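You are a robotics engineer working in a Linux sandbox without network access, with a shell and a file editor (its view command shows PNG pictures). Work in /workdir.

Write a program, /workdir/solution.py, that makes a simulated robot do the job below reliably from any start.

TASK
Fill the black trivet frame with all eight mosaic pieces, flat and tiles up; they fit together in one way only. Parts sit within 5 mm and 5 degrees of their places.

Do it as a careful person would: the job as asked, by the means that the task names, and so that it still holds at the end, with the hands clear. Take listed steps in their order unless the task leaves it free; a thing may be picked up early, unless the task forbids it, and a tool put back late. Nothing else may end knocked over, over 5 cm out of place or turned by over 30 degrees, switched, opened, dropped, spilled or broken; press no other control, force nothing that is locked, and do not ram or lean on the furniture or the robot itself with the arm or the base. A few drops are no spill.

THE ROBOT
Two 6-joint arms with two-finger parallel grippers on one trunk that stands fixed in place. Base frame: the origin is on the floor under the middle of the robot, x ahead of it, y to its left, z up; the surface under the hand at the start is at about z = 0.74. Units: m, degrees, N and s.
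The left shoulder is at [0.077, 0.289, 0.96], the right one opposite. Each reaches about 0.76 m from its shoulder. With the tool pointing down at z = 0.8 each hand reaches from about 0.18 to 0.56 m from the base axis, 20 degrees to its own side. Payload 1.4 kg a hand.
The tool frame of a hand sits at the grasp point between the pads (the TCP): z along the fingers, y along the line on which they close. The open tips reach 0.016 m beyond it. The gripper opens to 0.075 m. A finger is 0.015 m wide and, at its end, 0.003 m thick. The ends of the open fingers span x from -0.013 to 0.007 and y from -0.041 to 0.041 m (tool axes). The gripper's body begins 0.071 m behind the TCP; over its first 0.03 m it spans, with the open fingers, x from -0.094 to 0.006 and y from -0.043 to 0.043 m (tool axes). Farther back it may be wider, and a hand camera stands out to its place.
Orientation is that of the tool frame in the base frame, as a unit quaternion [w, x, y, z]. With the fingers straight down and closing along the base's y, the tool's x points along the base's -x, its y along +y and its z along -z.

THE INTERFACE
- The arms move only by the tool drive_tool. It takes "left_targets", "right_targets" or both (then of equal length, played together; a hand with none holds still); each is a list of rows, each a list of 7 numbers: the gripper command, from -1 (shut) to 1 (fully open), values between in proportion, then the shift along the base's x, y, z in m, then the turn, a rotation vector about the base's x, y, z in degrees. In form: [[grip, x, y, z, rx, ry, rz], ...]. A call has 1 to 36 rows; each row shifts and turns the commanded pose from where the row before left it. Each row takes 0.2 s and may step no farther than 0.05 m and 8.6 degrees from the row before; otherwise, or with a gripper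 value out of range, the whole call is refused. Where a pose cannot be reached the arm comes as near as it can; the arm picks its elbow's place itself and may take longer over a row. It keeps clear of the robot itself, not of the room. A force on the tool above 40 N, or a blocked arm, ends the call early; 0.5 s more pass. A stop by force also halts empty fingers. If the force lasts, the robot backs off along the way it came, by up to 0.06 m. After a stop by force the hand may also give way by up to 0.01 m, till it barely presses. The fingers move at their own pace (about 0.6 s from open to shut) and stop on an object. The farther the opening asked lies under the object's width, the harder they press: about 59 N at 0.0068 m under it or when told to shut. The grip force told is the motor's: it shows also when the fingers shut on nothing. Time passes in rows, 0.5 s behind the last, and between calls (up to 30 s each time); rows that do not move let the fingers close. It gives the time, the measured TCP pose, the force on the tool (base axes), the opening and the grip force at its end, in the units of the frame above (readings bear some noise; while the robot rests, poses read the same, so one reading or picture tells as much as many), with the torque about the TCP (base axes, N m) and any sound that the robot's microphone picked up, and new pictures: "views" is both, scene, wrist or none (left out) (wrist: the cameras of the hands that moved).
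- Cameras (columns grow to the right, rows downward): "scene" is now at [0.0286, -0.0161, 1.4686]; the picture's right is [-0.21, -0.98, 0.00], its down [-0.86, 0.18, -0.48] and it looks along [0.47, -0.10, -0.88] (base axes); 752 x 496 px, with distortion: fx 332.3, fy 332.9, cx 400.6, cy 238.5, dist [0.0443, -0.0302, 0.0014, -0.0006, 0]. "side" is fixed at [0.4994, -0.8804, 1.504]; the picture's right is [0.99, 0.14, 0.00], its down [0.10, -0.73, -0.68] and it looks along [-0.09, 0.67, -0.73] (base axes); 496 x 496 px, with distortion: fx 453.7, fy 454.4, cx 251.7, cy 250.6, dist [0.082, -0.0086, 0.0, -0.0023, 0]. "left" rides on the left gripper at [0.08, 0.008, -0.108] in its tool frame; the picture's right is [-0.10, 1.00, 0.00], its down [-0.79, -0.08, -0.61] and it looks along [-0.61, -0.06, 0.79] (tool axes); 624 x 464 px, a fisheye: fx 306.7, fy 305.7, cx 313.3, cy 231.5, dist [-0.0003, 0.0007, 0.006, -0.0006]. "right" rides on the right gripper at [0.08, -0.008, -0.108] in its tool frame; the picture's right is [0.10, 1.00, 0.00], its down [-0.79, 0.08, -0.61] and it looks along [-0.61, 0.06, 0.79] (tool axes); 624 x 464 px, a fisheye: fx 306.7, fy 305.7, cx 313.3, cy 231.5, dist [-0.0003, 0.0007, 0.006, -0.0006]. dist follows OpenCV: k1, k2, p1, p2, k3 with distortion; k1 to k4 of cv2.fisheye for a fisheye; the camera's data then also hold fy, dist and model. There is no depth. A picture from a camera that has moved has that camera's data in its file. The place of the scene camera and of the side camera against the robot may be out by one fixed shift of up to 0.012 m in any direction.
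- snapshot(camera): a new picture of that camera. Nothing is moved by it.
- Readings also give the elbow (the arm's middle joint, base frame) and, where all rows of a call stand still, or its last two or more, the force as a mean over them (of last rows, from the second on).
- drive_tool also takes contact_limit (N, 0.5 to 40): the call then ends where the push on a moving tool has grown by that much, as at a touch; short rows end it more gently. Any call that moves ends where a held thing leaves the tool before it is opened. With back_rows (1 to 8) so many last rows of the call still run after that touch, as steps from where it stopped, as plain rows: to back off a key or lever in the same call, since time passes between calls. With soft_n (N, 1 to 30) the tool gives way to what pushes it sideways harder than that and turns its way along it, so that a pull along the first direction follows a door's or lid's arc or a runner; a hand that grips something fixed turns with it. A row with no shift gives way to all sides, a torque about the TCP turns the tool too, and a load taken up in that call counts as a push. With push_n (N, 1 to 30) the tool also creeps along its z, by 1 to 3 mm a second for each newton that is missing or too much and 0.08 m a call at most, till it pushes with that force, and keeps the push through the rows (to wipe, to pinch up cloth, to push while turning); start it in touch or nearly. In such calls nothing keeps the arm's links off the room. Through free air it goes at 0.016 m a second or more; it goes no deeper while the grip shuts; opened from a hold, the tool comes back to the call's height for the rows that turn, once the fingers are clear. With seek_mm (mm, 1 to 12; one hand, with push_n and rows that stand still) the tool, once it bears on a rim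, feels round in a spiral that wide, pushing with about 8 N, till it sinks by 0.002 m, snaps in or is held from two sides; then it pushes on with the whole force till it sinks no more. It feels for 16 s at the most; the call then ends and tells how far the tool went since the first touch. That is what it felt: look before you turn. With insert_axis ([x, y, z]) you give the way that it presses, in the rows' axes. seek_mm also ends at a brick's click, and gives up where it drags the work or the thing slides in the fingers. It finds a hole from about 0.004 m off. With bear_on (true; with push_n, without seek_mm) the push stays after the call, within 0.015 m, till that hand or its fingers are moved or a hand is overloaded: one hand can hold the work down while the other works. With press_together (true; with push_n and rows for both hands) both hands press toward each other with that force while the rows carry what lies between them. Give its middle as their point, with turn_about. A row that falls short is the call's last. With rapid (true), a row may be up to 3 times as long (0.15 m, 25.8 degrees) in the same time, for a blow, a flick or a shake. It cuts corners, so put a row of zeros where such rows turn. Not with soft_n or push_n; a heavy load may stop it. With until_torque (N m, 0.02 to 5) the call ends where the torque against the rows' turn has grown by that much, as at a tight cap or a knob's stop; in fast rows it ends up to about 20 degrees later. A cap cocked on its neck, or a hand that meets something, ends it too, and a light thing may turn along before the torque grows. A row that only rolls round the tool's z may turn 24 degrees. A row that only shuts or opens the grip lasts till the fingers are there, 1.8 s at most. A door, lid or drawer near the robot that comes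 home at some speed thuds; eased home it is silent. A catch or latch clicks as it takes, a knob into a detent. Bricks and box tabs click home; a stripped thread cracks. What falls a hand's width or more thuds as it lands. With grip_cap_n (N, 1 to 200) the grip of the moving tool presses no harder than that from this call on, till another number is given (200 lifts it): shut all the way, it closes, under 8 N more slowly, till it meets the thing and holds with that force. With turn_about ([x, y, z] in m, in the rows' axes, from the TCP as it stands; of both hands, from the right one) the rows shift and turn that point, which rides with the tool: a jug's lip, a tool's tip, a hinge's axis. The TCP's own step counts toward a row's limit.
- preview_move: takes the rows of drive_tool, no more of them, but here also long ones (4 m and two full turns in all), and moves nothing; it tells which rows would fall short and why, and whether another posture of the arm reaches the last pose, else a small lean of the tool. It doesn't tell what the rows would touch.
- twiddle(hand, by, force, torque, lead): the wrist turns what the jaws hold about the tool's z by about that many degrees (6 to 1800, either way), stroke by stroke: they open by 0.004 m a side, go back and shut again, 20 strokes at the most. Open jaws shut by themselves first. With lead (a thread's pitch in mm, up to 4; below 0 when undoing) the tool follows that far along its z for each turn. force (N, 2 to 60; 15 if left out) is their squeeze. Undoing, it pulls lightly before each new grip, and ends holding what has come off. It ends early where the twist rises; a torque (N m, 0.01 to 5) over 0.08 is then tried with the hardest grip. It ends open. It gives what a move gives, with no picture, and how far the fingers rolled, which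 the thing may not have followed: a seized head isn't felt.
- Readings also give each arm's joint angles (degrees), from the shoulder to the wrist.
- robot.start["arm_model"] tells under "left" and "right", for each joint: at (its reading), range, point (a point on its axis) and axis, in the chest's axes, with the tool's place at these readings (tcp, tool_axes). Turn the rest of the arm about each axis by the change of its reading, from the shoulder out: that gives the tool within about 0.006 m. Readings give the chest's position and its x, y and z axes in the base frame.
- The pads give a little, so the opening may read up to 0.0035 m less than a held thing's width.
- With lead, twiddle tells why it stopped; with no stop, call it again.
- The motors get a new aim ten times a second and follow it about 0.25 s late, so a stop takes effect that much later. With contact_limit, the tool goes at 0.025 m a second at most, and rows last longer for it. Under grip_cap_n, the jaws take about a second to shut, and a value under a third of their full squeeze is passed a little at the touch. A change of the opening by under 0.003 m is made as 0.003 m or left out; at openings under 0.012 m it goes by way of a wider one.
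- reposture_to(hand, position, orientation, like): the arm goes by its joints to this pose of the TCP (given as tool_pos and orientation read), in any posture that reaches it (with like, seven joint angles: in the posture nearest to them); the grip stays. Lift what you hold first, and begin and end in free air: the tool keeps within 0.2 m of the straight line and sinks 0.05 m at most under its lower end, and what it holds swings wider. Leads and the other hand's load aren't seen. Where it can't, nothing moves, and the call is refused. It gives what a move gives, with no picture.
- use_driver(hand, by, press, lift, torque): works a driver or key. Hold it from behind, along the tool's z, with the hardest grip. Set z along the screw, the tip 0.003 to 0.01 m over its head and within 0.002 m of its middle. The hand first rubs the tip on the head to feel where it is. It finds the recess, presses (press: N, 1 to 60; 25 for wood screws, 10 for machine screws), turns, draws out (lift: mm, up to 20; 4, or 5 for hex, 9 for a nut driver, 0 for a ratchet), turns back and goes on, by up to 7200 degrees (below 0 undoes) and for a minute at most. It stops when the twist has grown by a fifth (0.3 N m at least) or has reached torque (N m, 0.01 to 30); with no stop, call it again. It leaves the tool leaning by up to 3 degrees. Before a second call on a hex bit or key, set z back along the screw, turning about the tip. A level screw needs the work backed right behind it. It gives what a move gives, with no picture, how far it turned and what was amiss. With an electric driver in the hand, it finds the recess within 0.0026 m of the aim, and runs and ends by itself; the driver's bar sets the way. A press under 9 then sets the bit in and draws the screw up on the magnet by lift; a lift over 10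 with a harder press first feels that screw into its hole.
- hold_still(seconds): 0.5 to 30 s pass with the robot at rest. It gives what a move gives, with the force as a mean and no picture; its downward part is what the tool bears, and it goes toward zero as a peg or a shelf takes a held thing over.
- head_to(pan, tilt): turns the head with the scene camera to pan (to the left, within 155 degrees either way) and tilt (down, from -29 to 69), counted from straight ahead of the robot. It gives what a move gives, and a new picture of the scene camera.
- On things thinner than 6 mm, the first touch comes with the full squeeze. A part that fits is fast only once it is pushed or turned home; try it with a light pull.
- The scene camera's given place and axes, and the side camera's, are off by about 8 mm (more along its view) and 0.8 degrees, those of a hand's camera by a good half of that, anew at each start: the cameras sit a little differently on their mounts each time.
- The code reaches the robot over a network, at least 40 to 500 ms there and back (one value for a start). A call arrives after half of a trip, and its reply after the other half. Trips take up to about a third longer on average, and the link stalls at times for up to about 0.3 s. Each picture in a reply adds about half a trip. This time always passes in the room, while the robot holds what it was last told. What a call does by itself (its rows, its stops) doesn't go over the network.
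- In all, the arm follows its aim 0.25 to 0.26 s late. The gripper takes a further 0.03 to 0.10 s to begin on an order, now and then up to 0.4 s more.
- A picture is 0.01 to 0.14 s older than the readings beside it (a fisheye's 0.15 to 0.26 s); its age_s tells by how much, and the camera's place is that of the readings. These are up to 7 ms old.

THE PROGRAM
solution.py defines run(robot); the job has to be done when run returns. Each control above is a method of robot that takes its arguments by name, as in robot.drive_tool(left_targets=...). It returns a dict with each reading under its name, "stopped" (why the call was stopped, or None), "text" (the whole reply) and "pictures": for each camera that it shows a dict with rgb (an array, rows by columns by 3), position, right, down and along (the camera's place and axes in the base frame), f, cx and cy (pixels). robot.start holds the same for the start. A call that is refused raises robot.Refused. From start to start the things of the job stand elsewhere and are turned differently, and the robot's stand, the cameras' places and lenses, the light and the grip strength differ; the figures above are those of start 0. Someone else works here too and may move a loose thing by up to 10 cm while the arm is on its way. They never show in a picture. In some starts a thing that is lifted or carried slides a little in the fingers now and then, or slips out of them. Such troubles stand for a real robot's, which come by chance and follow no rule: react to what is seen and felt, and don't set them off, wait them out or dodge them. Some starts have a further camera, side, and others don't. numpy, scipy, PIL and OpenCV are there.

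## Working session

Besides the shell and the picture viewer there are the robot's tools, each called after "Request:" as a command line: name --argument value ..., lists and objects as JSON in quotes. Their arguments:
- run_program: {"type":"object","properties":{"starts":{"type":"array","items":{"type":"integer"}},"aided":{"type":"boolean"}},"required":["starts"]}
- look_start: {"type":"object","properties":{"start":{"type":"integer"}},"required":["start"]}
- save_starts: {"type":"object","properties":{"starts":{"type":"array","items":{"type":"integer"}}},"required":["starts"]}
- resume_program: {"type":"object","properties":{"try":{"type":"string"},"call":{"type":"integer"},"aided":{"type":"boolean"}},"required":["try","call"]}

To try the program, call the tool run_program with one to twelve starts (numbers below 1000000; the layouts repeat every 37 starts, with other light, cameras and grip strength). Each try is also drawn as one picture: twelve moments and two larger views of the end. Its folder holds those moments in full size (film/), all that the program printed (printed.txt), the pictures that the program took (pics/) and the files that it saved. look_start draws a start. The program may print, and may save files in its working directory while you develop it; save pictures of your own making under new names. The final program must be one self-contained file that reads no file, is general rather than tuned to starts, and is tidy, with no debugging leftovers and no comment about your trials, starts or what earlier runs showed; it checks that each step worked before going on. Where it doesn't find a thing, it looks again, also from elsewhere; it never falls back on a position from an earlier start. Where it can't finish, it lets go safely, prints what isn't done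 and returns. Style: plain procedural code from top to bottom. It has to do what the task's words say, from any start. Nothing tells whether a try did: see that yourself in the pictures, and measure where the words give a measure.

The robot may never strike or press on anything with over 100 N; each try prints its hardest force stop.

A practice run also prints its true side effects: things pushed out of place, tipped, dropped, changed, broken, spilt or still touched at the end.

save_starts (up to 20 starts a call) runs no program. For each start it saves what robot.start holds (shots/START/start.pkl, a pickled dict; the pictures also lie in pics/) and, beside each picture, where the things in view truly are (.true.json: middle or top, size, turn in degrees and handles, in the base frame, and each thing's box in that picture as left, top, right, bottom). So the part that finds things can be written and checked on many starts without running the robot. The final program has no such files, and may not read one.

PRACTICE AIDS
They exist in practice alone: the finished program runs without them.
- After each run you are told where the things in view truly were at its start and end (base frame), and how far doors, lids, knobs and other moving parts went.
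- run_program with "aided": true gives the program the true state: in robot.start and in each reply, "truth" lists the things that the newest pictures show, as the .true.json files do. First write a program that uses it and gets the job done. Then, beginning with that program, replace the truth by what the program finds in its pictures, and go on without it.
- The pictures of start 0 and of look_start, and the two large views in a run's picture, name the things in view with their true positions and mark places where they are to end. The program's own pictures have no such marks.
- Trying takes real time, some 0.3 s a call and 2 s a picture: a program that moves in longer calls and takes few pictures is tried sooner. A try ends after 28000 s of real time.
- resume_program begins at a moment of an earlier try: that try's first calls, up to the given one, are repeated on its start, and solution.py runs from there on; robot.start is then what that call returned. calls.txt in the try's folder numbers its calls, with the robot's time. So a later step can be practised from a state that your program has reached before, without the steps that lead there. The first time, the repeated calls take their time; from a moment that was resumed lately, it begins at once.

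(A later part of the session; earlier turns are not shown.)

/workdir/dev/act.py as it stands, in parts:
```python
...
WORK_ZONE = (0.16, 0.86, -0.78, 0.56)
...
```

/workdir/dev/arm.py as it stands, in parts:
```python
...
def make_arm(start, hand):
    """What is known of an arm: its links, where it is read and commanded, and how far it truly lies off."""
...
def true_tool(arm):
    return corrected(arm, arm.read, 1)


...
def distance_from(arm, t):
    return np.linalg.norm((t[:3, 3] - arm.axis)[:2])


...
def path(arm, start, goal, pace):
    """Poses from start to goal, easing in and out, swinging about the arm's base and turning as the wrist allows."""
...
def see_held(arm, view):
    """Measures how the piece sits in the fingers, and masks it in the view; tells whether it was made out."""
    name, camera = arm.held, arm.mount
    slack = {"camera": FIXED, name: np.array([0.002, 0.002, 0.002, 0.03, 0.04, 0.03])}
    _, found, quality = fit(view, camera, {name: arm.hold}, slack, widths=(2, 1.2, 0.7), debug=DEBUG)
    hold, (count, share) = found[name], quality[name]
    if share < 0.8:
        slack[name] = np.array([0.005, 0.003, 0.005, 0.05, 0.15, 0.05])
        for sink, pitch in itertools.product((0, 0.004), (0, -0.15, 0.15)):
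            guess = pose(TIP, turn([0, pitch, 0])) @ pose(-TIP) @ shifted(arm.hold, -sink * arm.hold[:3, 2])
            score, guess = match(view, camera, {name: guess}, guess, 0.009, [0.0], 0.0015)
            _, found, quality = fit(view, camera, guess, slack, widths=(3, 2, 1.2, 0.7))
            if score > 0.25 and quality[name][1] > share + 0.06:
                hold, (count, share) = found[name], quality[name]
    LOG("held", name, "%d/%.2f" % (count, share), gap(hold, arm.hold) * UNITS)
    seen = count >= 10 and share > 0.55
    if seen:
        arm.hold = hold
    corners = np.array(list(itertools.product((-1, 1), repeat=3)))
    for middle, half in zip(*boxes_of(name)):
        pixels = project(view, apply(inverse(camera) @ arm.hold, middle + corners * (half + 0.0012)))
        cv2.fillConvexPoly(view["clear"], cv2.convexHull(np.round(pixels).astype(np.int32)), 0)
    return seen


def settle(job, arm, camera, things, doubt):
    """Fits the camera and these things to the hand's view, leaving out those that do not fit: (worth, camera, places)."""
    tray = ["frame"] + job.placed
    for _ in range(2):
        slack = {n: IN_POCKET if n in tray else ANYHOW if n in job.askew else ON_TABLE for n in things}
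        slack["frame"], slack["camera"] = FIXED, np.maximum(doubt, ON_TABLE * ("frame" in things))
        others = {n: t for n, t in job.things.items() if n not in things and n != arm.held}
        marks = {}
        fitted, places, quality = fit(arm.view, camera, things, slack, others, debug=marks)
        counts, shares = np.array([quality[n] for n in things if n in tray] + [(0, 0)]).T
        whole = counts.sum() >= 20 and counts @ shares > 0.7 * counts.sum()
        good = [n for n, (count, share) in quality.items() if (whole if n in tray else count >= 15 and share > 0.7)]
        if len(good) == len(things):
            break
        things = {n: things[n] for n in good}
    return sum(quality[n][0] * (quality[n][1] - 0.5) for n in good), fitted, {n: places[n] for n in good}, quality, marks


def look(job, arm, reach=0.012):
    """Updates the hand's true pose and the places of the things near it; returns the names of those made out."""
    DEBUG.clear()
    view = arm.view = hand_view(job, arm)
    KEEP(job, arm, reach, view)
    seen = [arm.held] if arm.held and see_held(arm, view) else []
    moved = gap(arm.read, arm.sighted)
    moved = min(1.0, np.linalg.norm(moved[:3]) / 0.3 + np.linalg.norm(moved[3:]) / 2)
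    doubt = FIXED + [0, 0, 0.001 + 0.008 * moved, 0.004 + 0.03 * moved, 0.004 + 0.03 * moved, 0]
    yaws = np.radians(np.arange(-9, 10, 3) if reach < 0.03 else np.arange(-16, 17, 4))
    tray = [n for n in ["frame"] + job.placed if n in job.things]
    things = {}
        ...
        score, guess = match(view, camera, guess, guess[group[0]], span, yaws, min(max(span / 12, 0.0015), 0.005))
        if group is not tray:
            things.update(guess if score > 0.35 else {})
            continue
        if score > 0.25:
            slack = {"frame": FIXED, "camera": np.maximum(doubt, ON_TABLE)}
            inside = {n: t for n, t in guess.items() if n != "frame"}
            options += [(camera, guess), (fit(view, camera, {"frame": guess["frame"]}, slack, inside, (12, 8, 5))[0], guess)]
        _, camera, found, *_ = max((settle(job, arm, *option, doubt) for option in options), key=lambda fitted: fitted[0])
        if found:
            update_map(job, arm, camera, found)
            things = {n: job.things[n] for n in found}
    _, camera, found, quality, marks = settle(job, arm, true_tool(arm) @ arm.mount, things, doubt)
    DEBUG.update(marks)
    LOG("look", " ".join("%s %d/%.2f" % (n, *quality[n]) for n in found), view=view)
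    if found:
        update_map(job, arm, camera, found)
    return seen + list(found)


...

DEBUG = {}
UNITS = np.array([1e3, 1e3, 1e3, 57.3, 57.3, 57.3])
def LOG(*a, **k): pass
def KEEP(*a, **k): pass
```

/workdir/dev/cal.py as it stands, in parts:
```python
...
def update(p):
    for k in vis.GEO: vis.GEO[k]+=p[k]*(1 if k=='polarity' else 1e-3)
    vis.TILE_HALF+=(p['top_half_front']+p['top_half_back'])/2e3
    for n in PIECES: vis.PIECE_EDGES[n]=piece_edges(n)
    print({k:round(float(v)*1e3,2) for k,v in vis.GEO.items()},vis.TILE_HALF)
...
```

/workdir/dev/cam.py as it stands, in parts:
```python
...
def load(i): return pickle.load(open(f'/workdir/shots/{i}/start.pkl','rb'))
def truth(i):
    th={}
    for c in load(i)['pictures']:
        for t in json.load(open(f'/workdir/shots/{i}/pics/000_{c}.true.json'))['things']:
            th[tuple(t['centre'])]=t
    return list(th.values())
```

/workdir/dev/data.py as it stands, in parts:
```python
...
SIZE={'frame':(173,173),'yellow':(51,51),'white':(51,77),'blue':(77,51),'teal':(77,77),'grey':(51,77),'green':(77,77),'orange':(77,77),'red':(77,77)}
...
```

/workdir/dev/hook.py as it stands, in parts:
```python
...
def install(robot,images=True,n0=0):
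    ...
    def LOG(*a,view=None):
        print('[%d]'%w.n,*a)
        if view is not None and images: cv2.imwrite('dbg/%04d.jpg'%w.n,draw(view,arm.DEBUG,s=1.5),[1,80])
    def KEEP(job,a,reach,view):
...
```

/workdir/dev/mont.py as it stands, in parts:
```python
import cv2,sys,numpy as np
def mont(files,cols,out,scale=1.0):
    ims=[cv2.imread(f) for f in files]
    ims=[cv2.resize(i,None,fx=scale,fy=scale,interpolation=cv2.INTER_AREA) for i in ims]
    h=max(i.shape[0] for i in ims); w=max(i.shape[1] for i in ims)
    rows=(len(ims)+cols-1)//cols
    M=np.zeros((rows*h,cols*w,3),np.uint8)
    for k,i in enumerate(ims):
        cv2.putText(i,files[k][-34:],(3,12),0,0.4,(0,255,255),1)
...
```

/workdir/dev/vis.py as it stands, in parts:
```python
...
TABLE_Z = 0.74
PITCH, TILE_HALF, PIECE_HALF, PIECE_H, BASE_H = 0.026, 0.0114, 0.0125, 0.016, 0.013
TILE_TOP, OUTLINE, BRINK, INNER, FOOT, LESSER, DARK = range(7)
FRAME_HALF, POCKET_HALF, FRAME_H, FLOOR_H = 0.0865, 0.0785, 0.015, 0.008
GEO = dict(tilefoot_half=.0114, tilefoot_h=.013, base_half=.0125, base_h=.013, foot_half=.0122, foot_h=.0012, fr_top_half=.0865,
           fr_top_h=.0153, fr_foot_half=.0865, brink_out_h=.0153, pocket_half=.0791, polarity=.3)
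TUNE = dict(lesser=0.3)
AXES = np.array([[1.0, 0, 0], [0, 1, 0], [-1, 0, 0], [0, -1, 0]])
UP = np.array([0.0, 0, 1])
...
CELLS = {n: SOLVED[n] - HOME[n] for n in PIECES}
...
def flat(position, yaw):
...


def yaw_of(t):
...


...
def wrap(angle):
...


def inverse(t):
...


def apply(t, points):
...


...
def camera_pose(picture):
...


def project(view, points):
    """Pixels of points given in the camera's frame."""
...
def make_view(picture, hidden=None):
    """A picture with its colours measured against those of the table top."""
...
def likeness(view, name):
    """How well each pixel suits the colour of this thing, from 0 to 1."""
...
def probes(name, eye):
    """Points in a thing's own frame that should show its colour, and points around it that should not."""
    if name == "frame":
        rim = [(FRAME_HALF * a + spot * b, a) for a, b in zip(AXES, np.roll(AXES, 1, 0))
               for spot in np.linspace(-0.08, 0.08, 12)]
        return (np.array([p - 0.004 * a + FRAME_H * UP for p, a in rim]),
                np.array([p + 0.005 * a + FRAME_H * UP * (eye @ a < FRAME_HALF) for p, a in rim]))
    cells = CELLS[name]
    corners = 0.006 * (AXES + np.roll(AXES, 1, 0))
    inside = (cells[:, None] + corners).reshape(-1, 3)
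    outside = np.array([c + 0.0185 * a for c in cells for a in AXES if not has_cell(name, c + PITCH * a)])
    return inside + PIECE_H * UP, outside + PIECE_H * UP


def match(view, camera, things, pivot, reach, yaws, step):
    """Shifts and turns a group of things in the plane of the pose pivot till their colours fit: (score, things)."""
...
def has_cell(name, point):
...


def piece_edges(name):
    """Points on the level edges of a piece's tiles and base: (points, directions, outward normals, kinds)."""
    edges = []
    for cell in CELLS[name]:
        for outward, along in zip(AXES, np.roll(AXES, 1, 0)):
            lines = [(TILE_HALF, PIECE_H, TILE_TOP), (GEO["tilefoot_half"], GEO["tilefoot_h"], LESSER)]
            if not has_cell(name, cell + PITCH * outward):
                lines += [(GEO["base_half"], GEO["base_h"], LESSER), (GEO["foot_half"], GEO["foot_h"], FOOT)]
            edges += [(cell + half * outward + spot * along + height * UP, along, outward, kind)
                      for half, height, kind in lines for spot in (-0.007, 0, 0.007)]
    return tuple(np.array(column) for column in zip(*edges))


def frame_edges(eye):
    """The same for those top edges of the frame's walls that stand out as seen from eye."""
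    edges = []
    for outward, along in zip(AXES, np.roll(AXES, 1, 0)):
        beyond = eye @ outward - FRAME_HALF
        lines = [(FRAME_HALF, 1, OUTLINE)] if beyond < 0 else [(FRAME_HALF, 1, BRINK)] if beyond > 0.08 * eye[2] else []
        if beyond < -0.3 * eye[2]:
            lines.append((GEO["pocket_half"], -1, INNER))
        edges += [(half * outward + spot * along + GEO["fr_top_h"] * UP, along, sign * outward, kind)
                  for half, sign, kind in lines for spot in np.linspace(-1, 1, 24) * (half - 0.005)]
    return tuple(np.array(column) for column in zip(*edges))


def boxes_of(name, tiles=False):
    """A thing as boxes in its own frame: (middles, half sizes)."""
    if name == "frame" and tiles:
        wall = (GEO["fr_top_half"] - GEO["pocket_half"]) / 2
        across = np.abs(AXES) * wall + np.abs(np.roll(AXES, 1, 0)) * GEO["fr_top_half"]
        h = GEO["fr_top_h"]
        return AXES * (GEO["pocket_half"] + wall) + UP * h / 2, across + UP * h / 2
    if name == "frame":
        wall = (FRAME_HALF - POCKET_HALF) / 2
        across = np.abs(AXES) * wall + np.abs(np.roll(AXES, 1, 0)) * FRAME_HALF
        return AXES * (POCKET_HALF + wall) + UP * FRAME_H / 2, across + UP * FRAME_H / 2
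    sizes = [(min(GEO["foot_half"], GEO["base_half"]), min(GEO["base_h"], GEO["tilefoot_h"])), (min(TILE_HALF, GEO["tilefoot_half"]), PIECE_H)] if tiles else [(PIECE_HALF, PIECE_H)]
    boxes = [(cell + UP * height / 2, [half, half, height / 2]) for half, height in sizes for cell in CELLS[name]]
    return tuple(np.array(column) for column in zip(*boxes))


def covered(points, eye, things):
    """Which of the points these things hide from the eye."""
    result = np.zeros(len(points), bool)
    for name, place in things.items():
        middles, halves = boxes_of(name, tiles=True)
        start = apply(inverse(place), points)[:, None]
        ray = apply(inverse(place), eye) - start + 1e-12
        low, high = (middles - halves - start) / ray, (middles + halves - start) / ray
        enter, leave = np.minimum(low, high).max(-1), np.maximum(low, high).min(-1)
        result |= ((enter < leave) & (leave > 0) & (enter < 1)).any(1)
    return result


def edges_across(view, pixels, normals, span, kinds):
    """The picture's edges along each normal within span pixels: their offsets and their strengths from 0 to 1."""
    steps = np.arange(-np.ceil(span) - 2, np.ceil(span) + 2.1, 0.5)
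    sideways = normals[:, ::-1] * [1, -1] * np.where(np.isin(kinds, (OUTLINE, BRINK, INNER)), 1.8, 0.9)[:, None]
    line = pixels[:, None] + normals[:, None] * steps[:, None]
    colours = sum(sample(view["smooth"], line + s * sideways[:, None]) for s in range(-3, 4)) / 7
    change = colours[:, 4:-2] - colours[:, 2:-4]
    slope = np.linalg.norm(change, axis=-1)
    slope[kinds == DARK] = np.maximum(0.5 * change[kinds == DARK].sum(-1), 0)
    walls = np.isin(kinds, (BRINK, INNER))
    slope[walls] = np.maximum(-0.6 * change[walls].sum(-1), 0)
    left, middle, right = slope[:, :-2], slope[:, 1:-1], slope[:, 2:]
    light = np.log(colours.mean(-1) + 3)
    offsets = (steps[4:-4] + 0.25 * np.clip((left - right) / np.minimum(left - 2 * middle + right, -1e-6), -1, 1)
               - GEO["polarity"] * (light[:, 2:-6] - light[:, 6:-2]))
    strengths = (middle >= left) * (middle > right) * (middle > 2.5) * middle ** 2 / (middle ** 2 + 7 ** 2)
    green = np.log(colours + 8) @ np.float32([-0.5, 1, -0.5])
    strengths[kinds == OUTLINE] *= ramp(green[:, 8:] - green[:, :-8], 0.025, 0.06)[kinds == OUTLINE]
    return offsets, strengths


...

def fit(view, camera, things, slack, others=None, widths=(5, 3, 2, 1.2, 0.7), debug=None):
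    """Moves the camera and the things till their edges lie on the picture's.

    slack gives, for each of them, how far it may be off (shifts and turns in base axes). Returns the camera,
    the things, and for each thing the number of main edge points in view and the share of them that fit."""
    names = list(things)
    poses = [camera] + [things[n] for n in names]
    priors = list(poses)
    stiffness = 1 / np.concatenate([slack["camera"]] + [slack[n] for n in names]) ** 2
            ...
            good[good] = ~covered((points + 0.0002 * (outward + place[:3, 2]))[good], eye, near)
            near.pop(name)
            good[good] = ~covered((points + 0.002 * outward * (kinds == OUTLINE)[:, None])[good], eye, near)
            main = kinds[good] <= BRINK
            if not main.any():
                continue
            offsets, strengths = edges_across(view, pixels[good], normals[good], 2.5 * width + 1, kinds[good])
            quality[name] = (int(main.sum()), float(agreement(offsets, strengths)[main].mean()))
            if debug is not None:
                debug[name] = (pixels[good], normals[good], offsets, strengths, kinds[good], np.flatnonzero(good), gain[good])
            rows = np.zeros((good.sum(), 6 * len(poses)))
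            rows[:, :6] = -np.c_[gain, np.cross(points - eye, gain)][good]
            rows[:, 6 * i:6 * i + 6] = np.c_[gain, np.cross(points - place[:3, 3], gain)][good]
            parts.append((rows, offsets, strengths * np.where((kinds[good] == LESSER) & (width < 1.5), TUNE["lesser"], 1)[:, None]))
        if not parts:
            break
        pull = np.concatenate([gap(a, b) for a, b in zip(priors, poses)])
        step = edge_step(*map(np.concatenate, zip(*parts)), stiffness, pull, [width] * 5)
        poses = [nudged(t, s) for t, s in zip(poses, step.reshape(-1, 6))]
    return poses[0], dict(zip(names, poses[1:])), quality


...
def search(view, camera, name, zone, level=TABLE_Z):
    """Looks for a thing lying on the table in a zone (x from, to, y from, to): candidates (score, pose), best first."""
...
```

View /tmp/m.png

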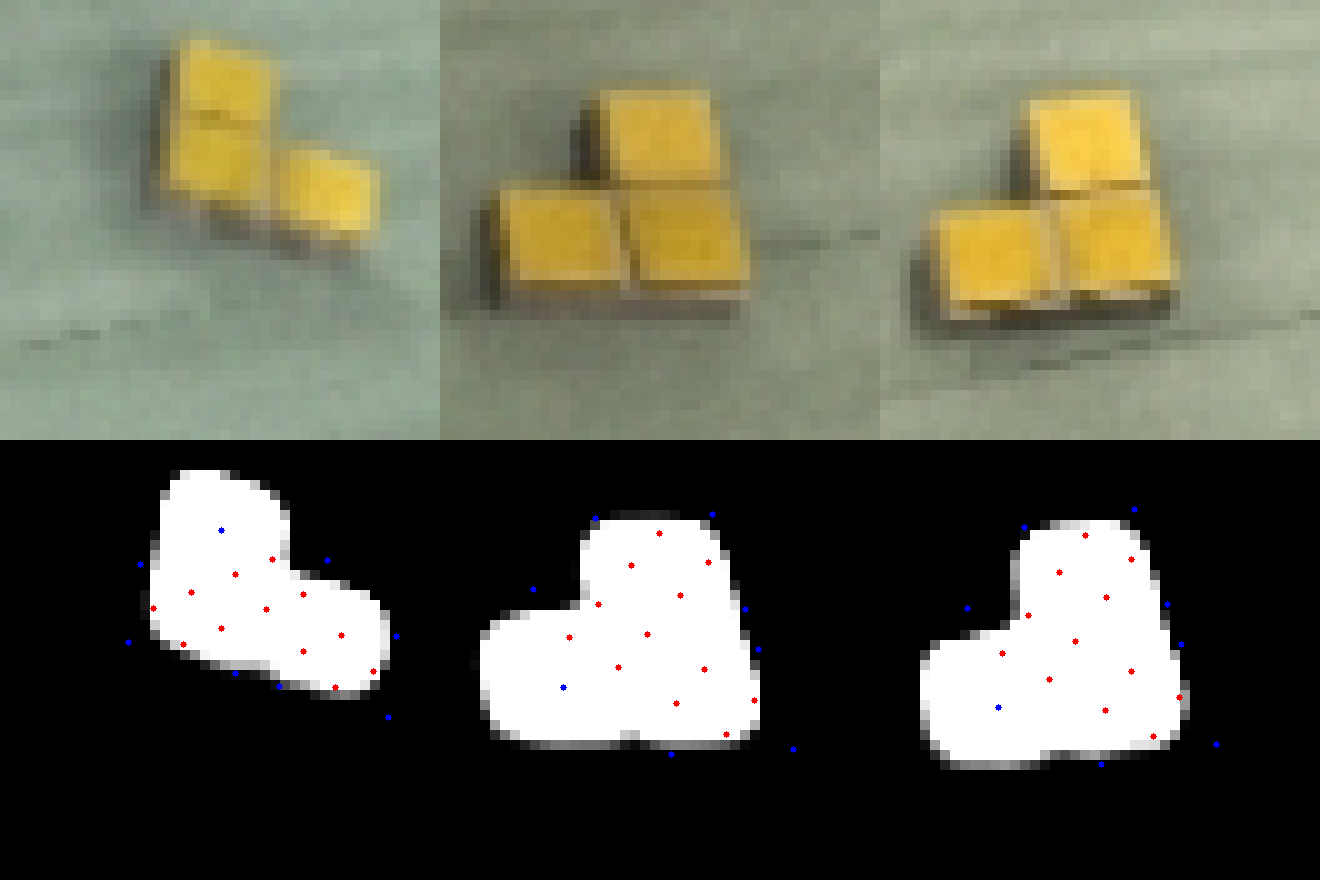

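```bash
cd /workdir/dev; python - <<'E'
import re
s=open('vis.py').read()
s=s.replace("""    outside = np.array([c + 0.0185 * a for c in cells for a in AXES if not has_cell(name, c + PITCH * a)])
""","""    outside = np.array([c + far * a + aside * b for c in cells for a, b in zip(AXES, np.roll(AXES, 1, 0))
                        for far, aside in ((0.0185, 0), (0.024, -0.007), (0.024, 0.007))
                        if not has_cell(name, c + PITCH * a)])
""")
open('vis.py','w').write(s)
E
ls ../shots/0 ../shots/0/pics; cat cam.py | head -30; cat > t10.py <<'E'
from act import *
import json,glob,sys,pickle,time
from data import SIZE
from multiprocessing import Pool
ORD=['frame','yellow','white','blue','teal','grey','green','orange','red']
def one(s):
    st=pickle.load(open(f'../shots/{s}/start.pkl','rb')); p=st['pictures']['scene']; v=make_view(p); cam=camera_pose(p)
    tr=json.load(open(glob.glob(f'../shots/{s}/pics/*scene.true.json')[0])); tr=tr if isinstance(tr,list) else tr['things']
    out=[]
    for n in ORD:
        c=search(v,cam,n,WORK_ZONE)
        if not c: out.append((n,0,0,0,0)); continue
        sc,pl=c[0]
        ts=[t for t in tr if t['name'] in('mosaic piece','trivet frame') and tuple(int(round(x*1000)) for x in t['size'][:2])==SIZE[n]]
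        if not ts: out.append((n,sc,99,0,0)); continue
        t=min(ts,key=lambda t:np.linalg.norm(np.array(t['centre'][:2])-pl[:2,3])); k=4 if n=='frame' else 1
        out.append((n,sc,np.linalg.norm(np.array(t['centre'][:2])-pl[:2,3])*1e3,np.degrees(wrap(k*(np.radians(t['yaw'])-yaw_of(pl))))/k,len(ts)))
    return out
if __name__=='__main__':
    t=time.time()
    with Pool(2) as P: R=P.map(one,range(40))
    for i,n in enumerate(ORD):
        a=np.array([r[i][1:] for r in R]); ok=(a[:,1]<50)&(abs(a[:,2])<12)&(a[:,0]>0)
        print(n,'ok',ok.sum(),'score ok: min %.2f med %.2f'%(a[ok,0].min(),np.median(a[ok,0])),'bad:',' '.join('%d:%.2f/%.0f/%.0f'%(s,*a[s,:3]) for s in np.flatnonzero(~ok) if a[s,0]>.45))
    print(time.time()-t)
E
OMP_NUM_THREADS=1 python t10.py
```

```text
../shots/0:
pics
start.pkl

../shots/0/pics:
000_left.json
000_left.png
000_left.true.json
000_right.json
000_right.png
000_right.true.json
000_scene.json
000_scene.png
000_scene.true.json
000_side.json
000_side.png
000_side.true.json
import numpy as np, cv2, pickle, json
def cam_R(p): return np.stack([np.array(p['right']),np.array(p['down']),np.array(p['along'])],1)
def proj_c(p,X):
    X=np.asarray(X,float); d=p['dist']
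    if p['model']=='fisheye':
        r=np.hypot(X[...,0],X[...,1])+1e-12; th=np.arctan2(r,X[...,2]); t2=th*th
        s=th*(1+t2*(d[0]+t2*(d[1]+t2*(d[2]+t2*d[3]))))/r
        x=X[...,0]*s;y=X[...,1]*s
    else:
        a=X[...,0]/X[...,2];b=X[...,1]/X[...,2];r2=a*a+b*b
        k=1+r2*(d[0]+r2*(d[1]+r2*d[4]))
        x=a*k+2*d[2]*a*b+d[3]*(r2+2*a*a); y=b*k+d[2]*(r2+2*b*b)+2*d[3]*a*b
    return np.stack([p['f']*x+p['cx'],p['fy']*y+p['cy']],-1)
def proj(p,X): return proj_c(p,(np.asarray(X)-np.array(p['position']))@cam_R(p))
def top(p,x0,x1,y0,y1,z,res):
    xs=np.arange(x1,x0,-res);ys=np.arange(y1,y0,-res)
    X,Y=np.meshgrid(xs,ys,indexing='ij')
    uv=proj(p,np.stack([X,Y,np.full_like(X,z)],-1)).astype(np.float32)
    return cv2.remap(p['rgb'],uv[...,0],uv[...,1],cv2.INTER_CUBIC)
def load(i): return pickle.load(open(f'/workdir/shots/{i}/start.pkl','rb'))
def truth(i):
    th={}
    for c in load(i)['pictures']:
        for t in json.load(open(f'/workdir/shots/{i}/pics/000_{c}.true.json'))['things']:
            th[tuple(t['centre'])]=t
    return list(th.values())
frame ok 34 score ok: min 0.44 med 0.82 bad: 
yellow ok 38 score ok: min 0.75 med 0.86 bad: 6:0.72/45/137 11:0.81/10/47
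white ok 24 score ok: min 0.61 med 0.89 bad: 3:0.58/279/130 5:0.60/359/-67 11:0.67/207/95 14:0.70/219/120 16:0.55/363/-83 17:0.66/610/29 19:0.66/155/121 24:0.66/251/2 25:0.69/174/-18 28:0.61/113/-113 30:0.65/105/-152 32:0.60/550/100 33:0.68/210/139 34:0.69/136/-27 35:0.71/41/167 37:0.63/239/10
blue ok 38 score ok: min 0.48 med 0.89 bad: 
teal ok 40 score ok: min 0.90 med 0.90 bad: 
grey ok 38 score ok: min 0.42 med 0.90 bad: 
green ok 29 score ok: min 0.17 med 0.89 bad: 9:0.53/23/-21 22:0.49/47/-86 32:0.57/18/131 39:0.56/19/22
orange ok 38 score ok: min 0.74 med 0.86 bad: 12:0.65/27/-173 27:0.46/334/60
red ok 40 score ok: min 0.63 med 0.90 bad: 
25.833008527755737
```

```bash
cd /workdir/dev; cat > t11.py <<'E'
from act import *
import json,glob,sys,pickle,time
from data import SIZE
name=sys.argv[1]; ims=[]
for s in map(int,sys.argv[2:]):
    st=pickle.load(open(f'../shots/{s}/start.pkl','rb')); p=st['pictures']['scene']; v=make_view(p); cam=camera_pose(p)
    im=p['rgb'][...,::-1].copy(); L=likeness(v,name)
    for sc,pl in search(v,cam,name,WORK_ZONE)[:3]:
        q=project(v,apply(inverse(cam),pl[:3,3])).astype(int); cv2.circle(im,tuple(q),22,(0,0,255),1); cv2.putText(im,'%.2f'%sc,tuple(q+[20,-10]),0,.5,(0,0,255),1)
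    ims.append(im[60:400,120:680])
cv2.imwrite('/tmp/m.png',np.vstack([np.hstack(ims[i:i+3]) for i in range(0,len(ims),3)]))
E
python t11.py white 3 5 11 14 17 19 24 25 35; cp /tmp/m.png /tmp/m1.png; python t11.py green 9 22 32 39 1 2
```

```text
(no output)
```

View /tmp/m1.png

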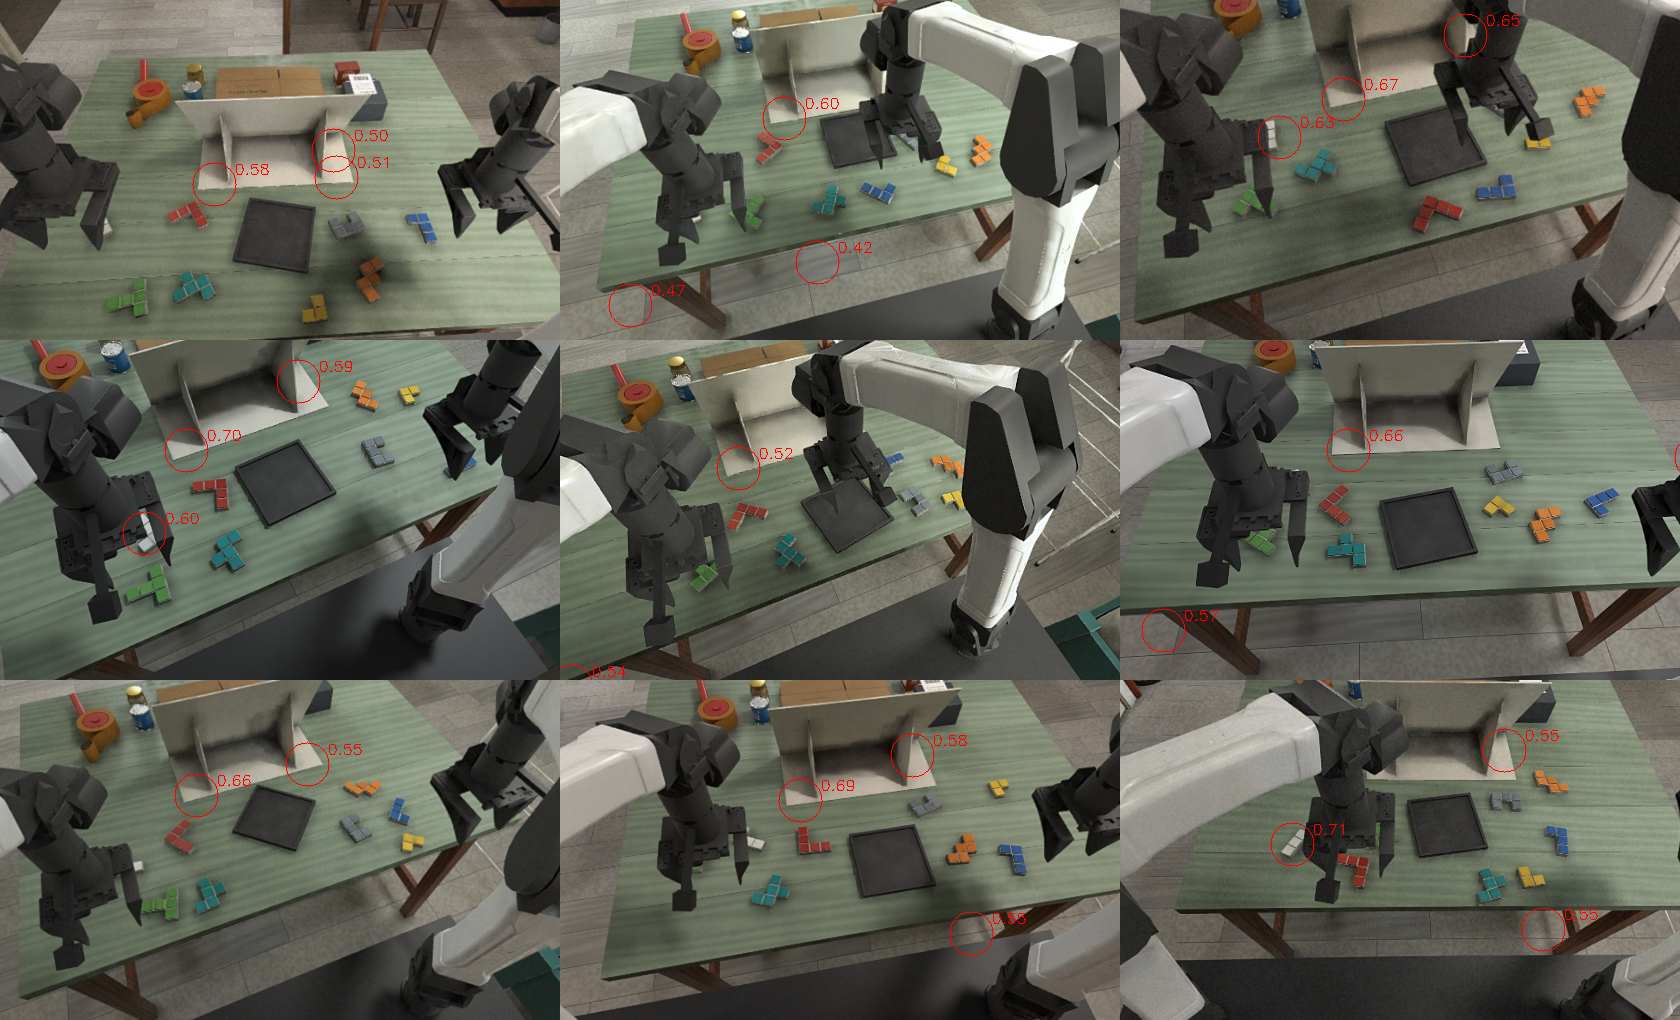

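```bash
cd /workdir/dev; cat > t12.py <<'E'
from act import *
import cam as C, pickle
from data import SIZE
ORD=['frame','yellow','white','blue','teal','grey','green','orange','red']
for s in range(37):
    st=C.load(s); arms={h:make_arm(st,h) for h in HANDS}
    th=[t for t in C.truth(s) if t['name'] in('mosaic piece','trivet frame')]
    row=[]
    for t in th:
        sz=tuple(int(round(x*1000)) for x in t['size'][:2]); T=flat([*t['centre'][:2],TABLE_Z],np.radians(t['yaw']))
        if t['name']=='trivet frame':
            d=min(distance_from(a,T) for a in arms.values())
            if d>.5: row.append('FRAME %.3f'%d)
            continue
        ns=[n for n in PIECES if SIZE[n]==sz]
        # identify by colour in any picture
        best=None
        for n in ns:
            sc=0
            for c in st['pictures']:
                if c in('scene','side'):
                    p=st['pictures'][c]
                    if 'v' not in p: p['v']=make_view(p)
                    if min(distance_from(a,T) for a in arms.values())>.58: sc=max(sc,match(p['v'],camera_pose(p),{n:T},T,.04,[0.],.004)[0])
            if best is None or sc>best[0]: best=(sc,n)
        n=best[1]
        d=[(np.linalg.norm((apply(T,CELLS[n])-a.axis)[:,:2],axis=1).min(),h) for h,a in arms.items()]
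        if min(d)[0]>.575: row.append('%s %.3f %s (%.2f,%.2f)'%(n,*min(d),*T[:2,3]))
    if row: print(s,row)
E
python t12.py
```

```text
0 ['orange 0.576 right (0.60,-0.56)']
1 ['grey 0.576 right (0.65,-0.43)']
2 ['FRAME 0.574']
5 ['FRAME 0.564', 'red 0.594 left (0.64,0.05)']
6 ['FRAME 0.514', 'yellow 0.602 right (0.66,-0.45)']
7 ['white 0.582 left (0.64,0.31)']
12 ['FRAME 0.505', 'yellow 0.581 right (0.66,-0.27)', 'white 0.619 left (0.69,0.19)']
14 ['yellow 0.599 right (0.56,-0.66)']
15 ['grey 0.594 right (0.67,-0.45)', 'red 0.580 left (0.67,0.23)']
17 ['white 0.603 left (0.67,0.21)']
24 ['FRAME 0.529', 'red 0.589 right (0.61,-0.01)']
28 ['white 0.651 left (0.69,0.05)', 'orange 0.698 right (0.75,-0.55)']
30 ['FRAME 0.519', 'white 0.616 left (0.67,0.19)']
32 ['FRAME 0.546', 'grey 0.684 right (0.74,-0.44)']
33 ['FRAME 0.578', 'green 0.649 left (0.74,0.23)']
34 ['grey 0.585 right (0.61,-0.02)']
35 ['orange 0.593 right (0.66,-0.44)']
36 ['white 0.585 left (0.59,0.00)', 'orange 0.673 right (0.67,-0.62)']
```

```bash
cd /workdir; python dev/mont.py /tmp/m.png 2 1.0 shots/28/pics/000_scene.png shots/32/pics/000_scene.png shots/33/pics/000_scene.png shots/36/pics/000_scene.png; python - <<'E'
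import sys; sys.path.insert(0,'dev')
import cam as C
for t in C.truth(32): print(t['name'],t.get('centre'),t.get('size'),t.get('yaw'))
E
```

```text
trivet frame [0.58, -0.132, 0.747] [0.173, 0.173, 0.015] 1.0
mosaic piece [0.44, -0.294, 0.748] [0.051, 0.051, 0.016] -116.0
mosaic piece [0.561, 0.281, 0.748] [0.051, 0.077, 0.016] 122.0
mosaic piece [0.448, -0.498, 0.748] [0.077, 0.051, 0.016] -56.0
mosaic piece [0.504, 0.034, 0.748] [0.077, 0.077, 0.016] -162.0
mosaic piece [0.744, -0.437, 0.748] [0.051, 0.077, 0.016] 168.0
mosaic piece [0.432, 0.176, 0.748] [0.077, 0.077, 0.016] 21.0
mosaic piece [0.64, -0.292, 0.748] [0.077, 0.077, 0.016] 68.0
mosaic piece [0.414, -0.146, 0.748] [0.077, 0.077, 0.016] -49.0
```

View /tmp/m.png

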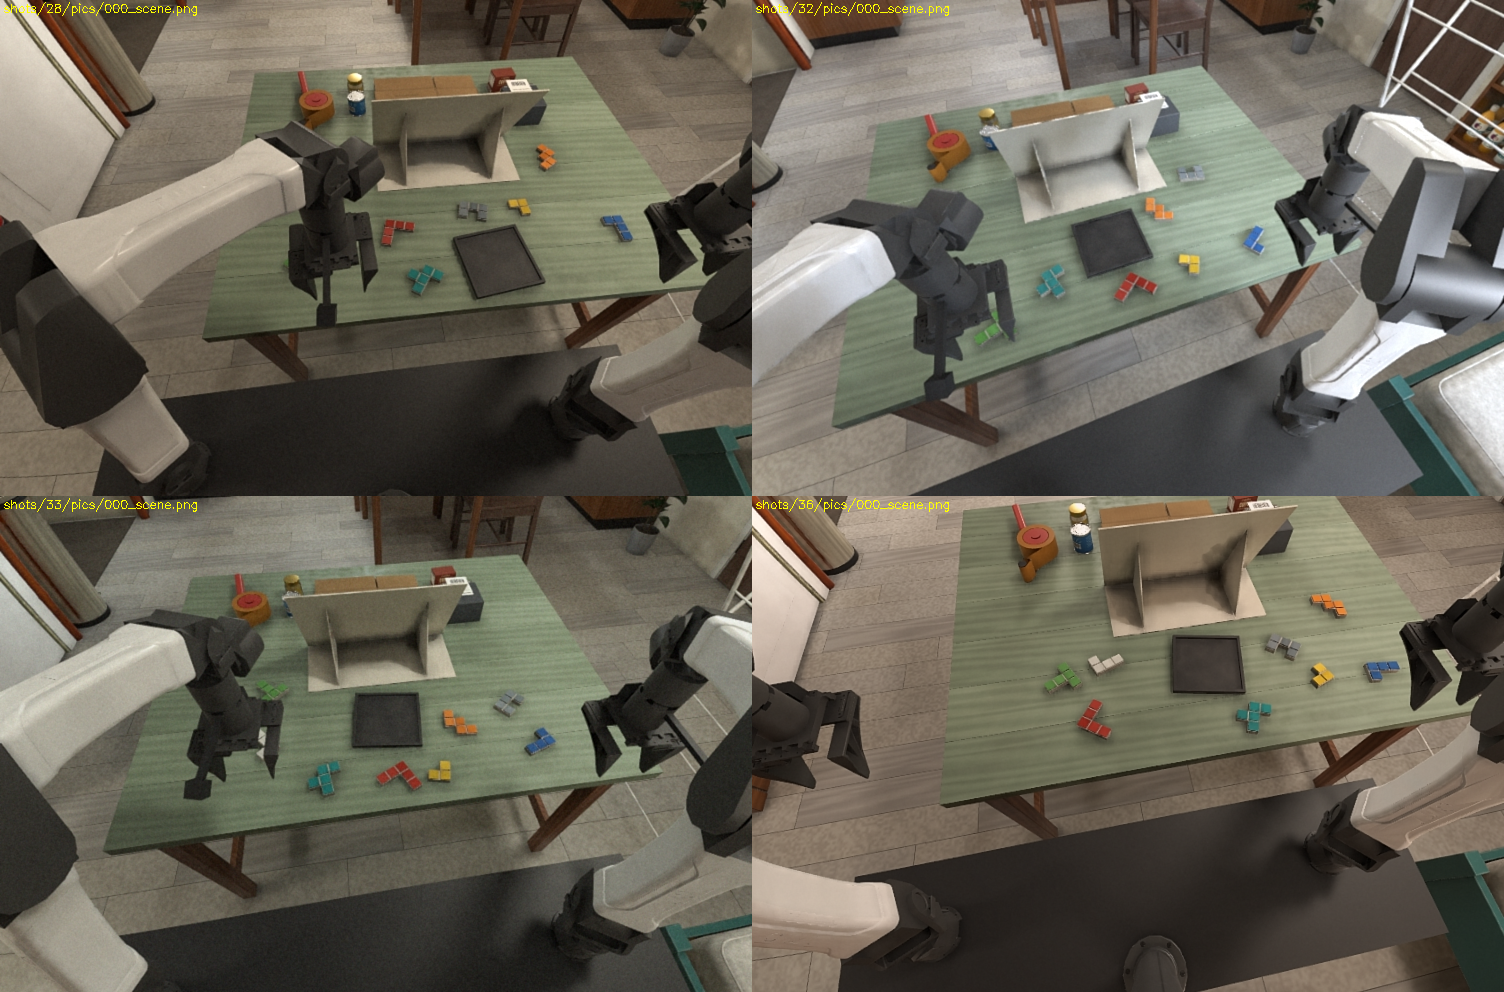

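```bash
cd /workdir/dev; mkdir -p old; cp vis.py arm.py plan.py act.py hook.py old/; mv act_old.py vis_old.py t[1-8].py old/; python - <<'E'
s=open('vis.py').read()
def rep(a,b):
    global s
    assert s.count(a)==1,(s.count(a),a)
    s=s.replace(a,b)
rep('''PITCH, TILE_HALF, PIECE_HALF, PIECE_H, BASE_H = 0.026, 0.0114, 0.0125, 0.016, 0.013
TILE_TOP, OUTLINE, BRINK, INNER, FOOT, LESSER, DARK = range(7)
FRAME_HALF, POCKET_HALF, FRAME_H, FLOOR_H = 0.0865, 0.0785, 0.015, 0.008
GEO = dict(tilefoot_half=.0114, tilefoot_h=.013, base_half=.0125, base_h=.013, foot_half=.0122, foot_h=.0012, fr_top_half=.0865,
           fr_top_h=.0153, fr_foot_half=.0865, brink_out_h=.0153, pocket_half=.0791, polarity=.3)
TUNE = dict(lesser=0.3)
''','''PITCH, TILE_HALF, PIECE_HALF, PIECE_H, BASE_H = 0.026, 0.0114, 0.0125, 0.016, 0.013
FOOT_HALF, FOOT_H = 0.0122, 0.0012
FRAME_HALF, POCKET_HALF, LIP_HALF, FRAME_H, FLOOR_H = 0.0865, 0.0785, 0.0791, 0.0153, 0.008
TILE_TOP, OUTLINE, BRINK, INNER, FOOT, LESSER, DARK = range(7)
MARKS = {}  # dev
''')
rep('(GEO["tilefoot_half"], GEO["tilefoot_h"], LESSER)','(TILE_HALF, BASE_H, LESSER)')
rep('[(GEO["base_half"], GEO["base_h"], LESSER), (GEO["foot_half"], GEO["foot_h"], FOOT)]','[(PIECE_HALF, BASE_H, LESSER), (FOOT_HALF, FOOT_H, FOOT)]')
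rep('(GEO["pocket_half"], -1, INNER)','(LIP_HALF, -1, INNER)')
rep('GEO["fr_top_h"] * UP, along','FRAME_H * UP, along')
i=s.index('def boxes_of'); j=s.index('def covered')
s=s[:i]+'''def boxes_of(name, as_seen=False):
    """A thing as boxes in its own frame: (middles, half sizes); as_seen leaves out what its rounded edges lack."""
    if name == "frame":
        wall = (FRAME_HALF - (LIP_HALF if as_seen else POCKET_HALF)) / 2
        across = np.abs(AXES) * wall + np.abs(np.roll(AXES, 1, 0)) * FRAME_HALF
        return AXES * (FRAME_HALF - wall) + UP * FRAME_H / 2, across + UP * FRAME_H / 2
    sizes = [(FOOT_HALF, BASE_H), (TILE_HALF, PIECE_H)] if as_seen else [(PIECE_HALF, PIECE_H)]
    boxes = [(cell + UP * height / 2, [half, half, height / 2]) for half, height in sizes for cell in CELLS[name]]
    return tuple(np.array(column) for column in zip(*boxes))


'''+s[j:]
rep('boxes_of(name, tiles=True)','boxes_of(name, as_seen=True)')
rep('GEO["polarity"] *','0.3 *')
rep(', widths=(5, 3, 2, 1.2, 0.7), debug=None):',', widths=(5, 3, 2, 1.2, 0.7)):')
rep('''            if debug is not None:
                debug[name] = (pixels[good], normals[good], offsets, strengths, kinds[good], np.flatnonzero(good), gain[good])
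''','''            MARKS[name] = (pixels[good], normals[good], offsets, strengths, kinds[good])  # dev
''')
rep('''            parts.append((rows, offsets, strengths * np.where((kinds[good] == LESSER) & (width < 1.5), TUNE["lesser"], 1)[:, None]))
''','''            weights = np.where((kinds[good] == LESSER) & (width < 1.5), 0.3, 1)
            parts.append((rows, offsets, strengths * weights[:, None]))
''')
open('vis.py','w').write(s)

s=open('arm.py').read()
rep(', widths=(2, 1.2, 0.7), debug=DEBUG)',', widths=(2, 1.2, 0.7))')
rep('''        marks = {}
        fitted, places, quality = fit(arm.view, camera, things, slack, others, debug=marks)
''','''        fitted, places, quality = fit(arm.view, camera, things, slack, others)
''')
rep('''    return sum(quality[n][0] * (quality[n][1] - 0.5) for n in good), fitted, {n: places[n] for n in good}, quality, marks
''','''    QUALITY.update(quality)  # dev
    return sum(quality[n][0] * (quality[n][1] - 0.5) for n in good), fitted, {n: places[n] for n in good}
''')
rep("    DEBUG.clear()\n","    MARKS.clear()  # dev\n")
rep("_, camera, found, *_ = max(","_, camera, found = max(")
rep('''    _, camera, found, quality, marks = settle(job, arm, true_tool(arm) @ arm.mount, things, doubt)
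    DEBUG.update(marks)
    LOG("look", " ".join("%s %d/%.2f" % (n, *quality[n]) for n in found), view=view)
''','''    _, camera, found = settle(job, arm, true_tool(arm) @ arm.mount, things, doubt)
    LOG("look", " ".join("%s %d/%.2f" % (n, *QUALITY[n]) for n in found), view=view)
''')
rep('''DEBUG = {}
UNITS = np.array([1e3, 1e3, 1e3, 57.3, 57.3, 57.3])
def LOG(*a, **k): pass
def KEEP(*a, **k): pass''','''QUALITY = {}  # dev
UNITS = np.array([1e3, 1e3, 1e3, 57.3, 57.3, 57.3])  # dev
def LOG(*a, **k): pass  # dev
def KEEP(*a, **k): pass  # dev''')
open('arm.py','w').write(s)
s=open('hook.py').read()
rep('arm.DEBUG','arm.MARKS')
open('hook.py','w').write(s)
E
cat ev.py; grep -h 'held' ../runs/013_start*/out.txt | awk '{gsub(/[\[\]]/," "); m=0; for(i=5;i<=10;i++){a=$i<0?-$i:$i; if(a>m)m=a}; if(m>2.5) print}' | head -30
```

```text
import sys,vis,arm,act
from act import *
from data import *
np.set_printoptions(precision=1,suppress=True,linewidth=200)
def replay(run,verbose=False):
    """re-run the looks with the hold carried along from the grasp"""
    TR=truths(run); H=[];Pl=[]; carry=None; lost=0
    for e in looks(run):
        job=job_of(e); a=job.arms[e.hand]
        if a.held:
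            if carry is None or carry[0]!=a.held: carry=(a.held,a.hold,a.hold)
            a.hold,a.first_hold=carry[1:]
        else: carry=None
        msg=[]; arm.LOG=lambda *x,**k: msg.append(' '.join(map(str,x[1:3] if x[0]=='held' else x[1:])))
        seen=look(job,a,e.reach); eye=(true_tool(a)@a.mount)[:3,3]
        est={n:job.things[n] for n in seen if n!=a.held}
        if a.held: carry=(a.held,a.hold,a.first_hold)
        near=np.linalg.norm(gap(job.things['frame'],true_tool(a))[:2])<.1
        lost+=near and 'frame' not in seen
        r=None
        if 'frame' in est and near:
            for n in job.placed:
                r=rel_errors(TR[e.n],est,eye,n,['frame'])
                if r is not None: Pl.append(r)
            r=None
            if a.held:
                r=rel_errors(TR[e.n],{**est,a.held:carried(a)},eye,a.held,['frame']+job.placed)
                if r is not None: H.append(r)
        if verbose and near: print(e.n,a.held,r,' | '.join(msg))
    return H,Pl,lost
def report(runs,verbose=False):
    R=[replay(r,verbose) for r in runs]
    for k,t in enumerate(('held  ','placed')):
        X=np.array([x for r in R for x in r[k]])
        if len(X): X[:,4]-=X[:,5]; X=X[:,:5]; print(t,len(X),'mean',X.mean(0).round(2).tolist(),'sd',X.std(0).round(2).tolist(),'max',abs(X).max(0))
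    print('lost',sum(r[2] for r in R))
if __name__=='__main__': report([a for a in sys.argv[1:] if a!='-v'],'-v' in sys.argv)
   !call 97 drive_tool stopped in row 9 (left hand): the held thing left the tool; the commanded pose is now the measured one   
```

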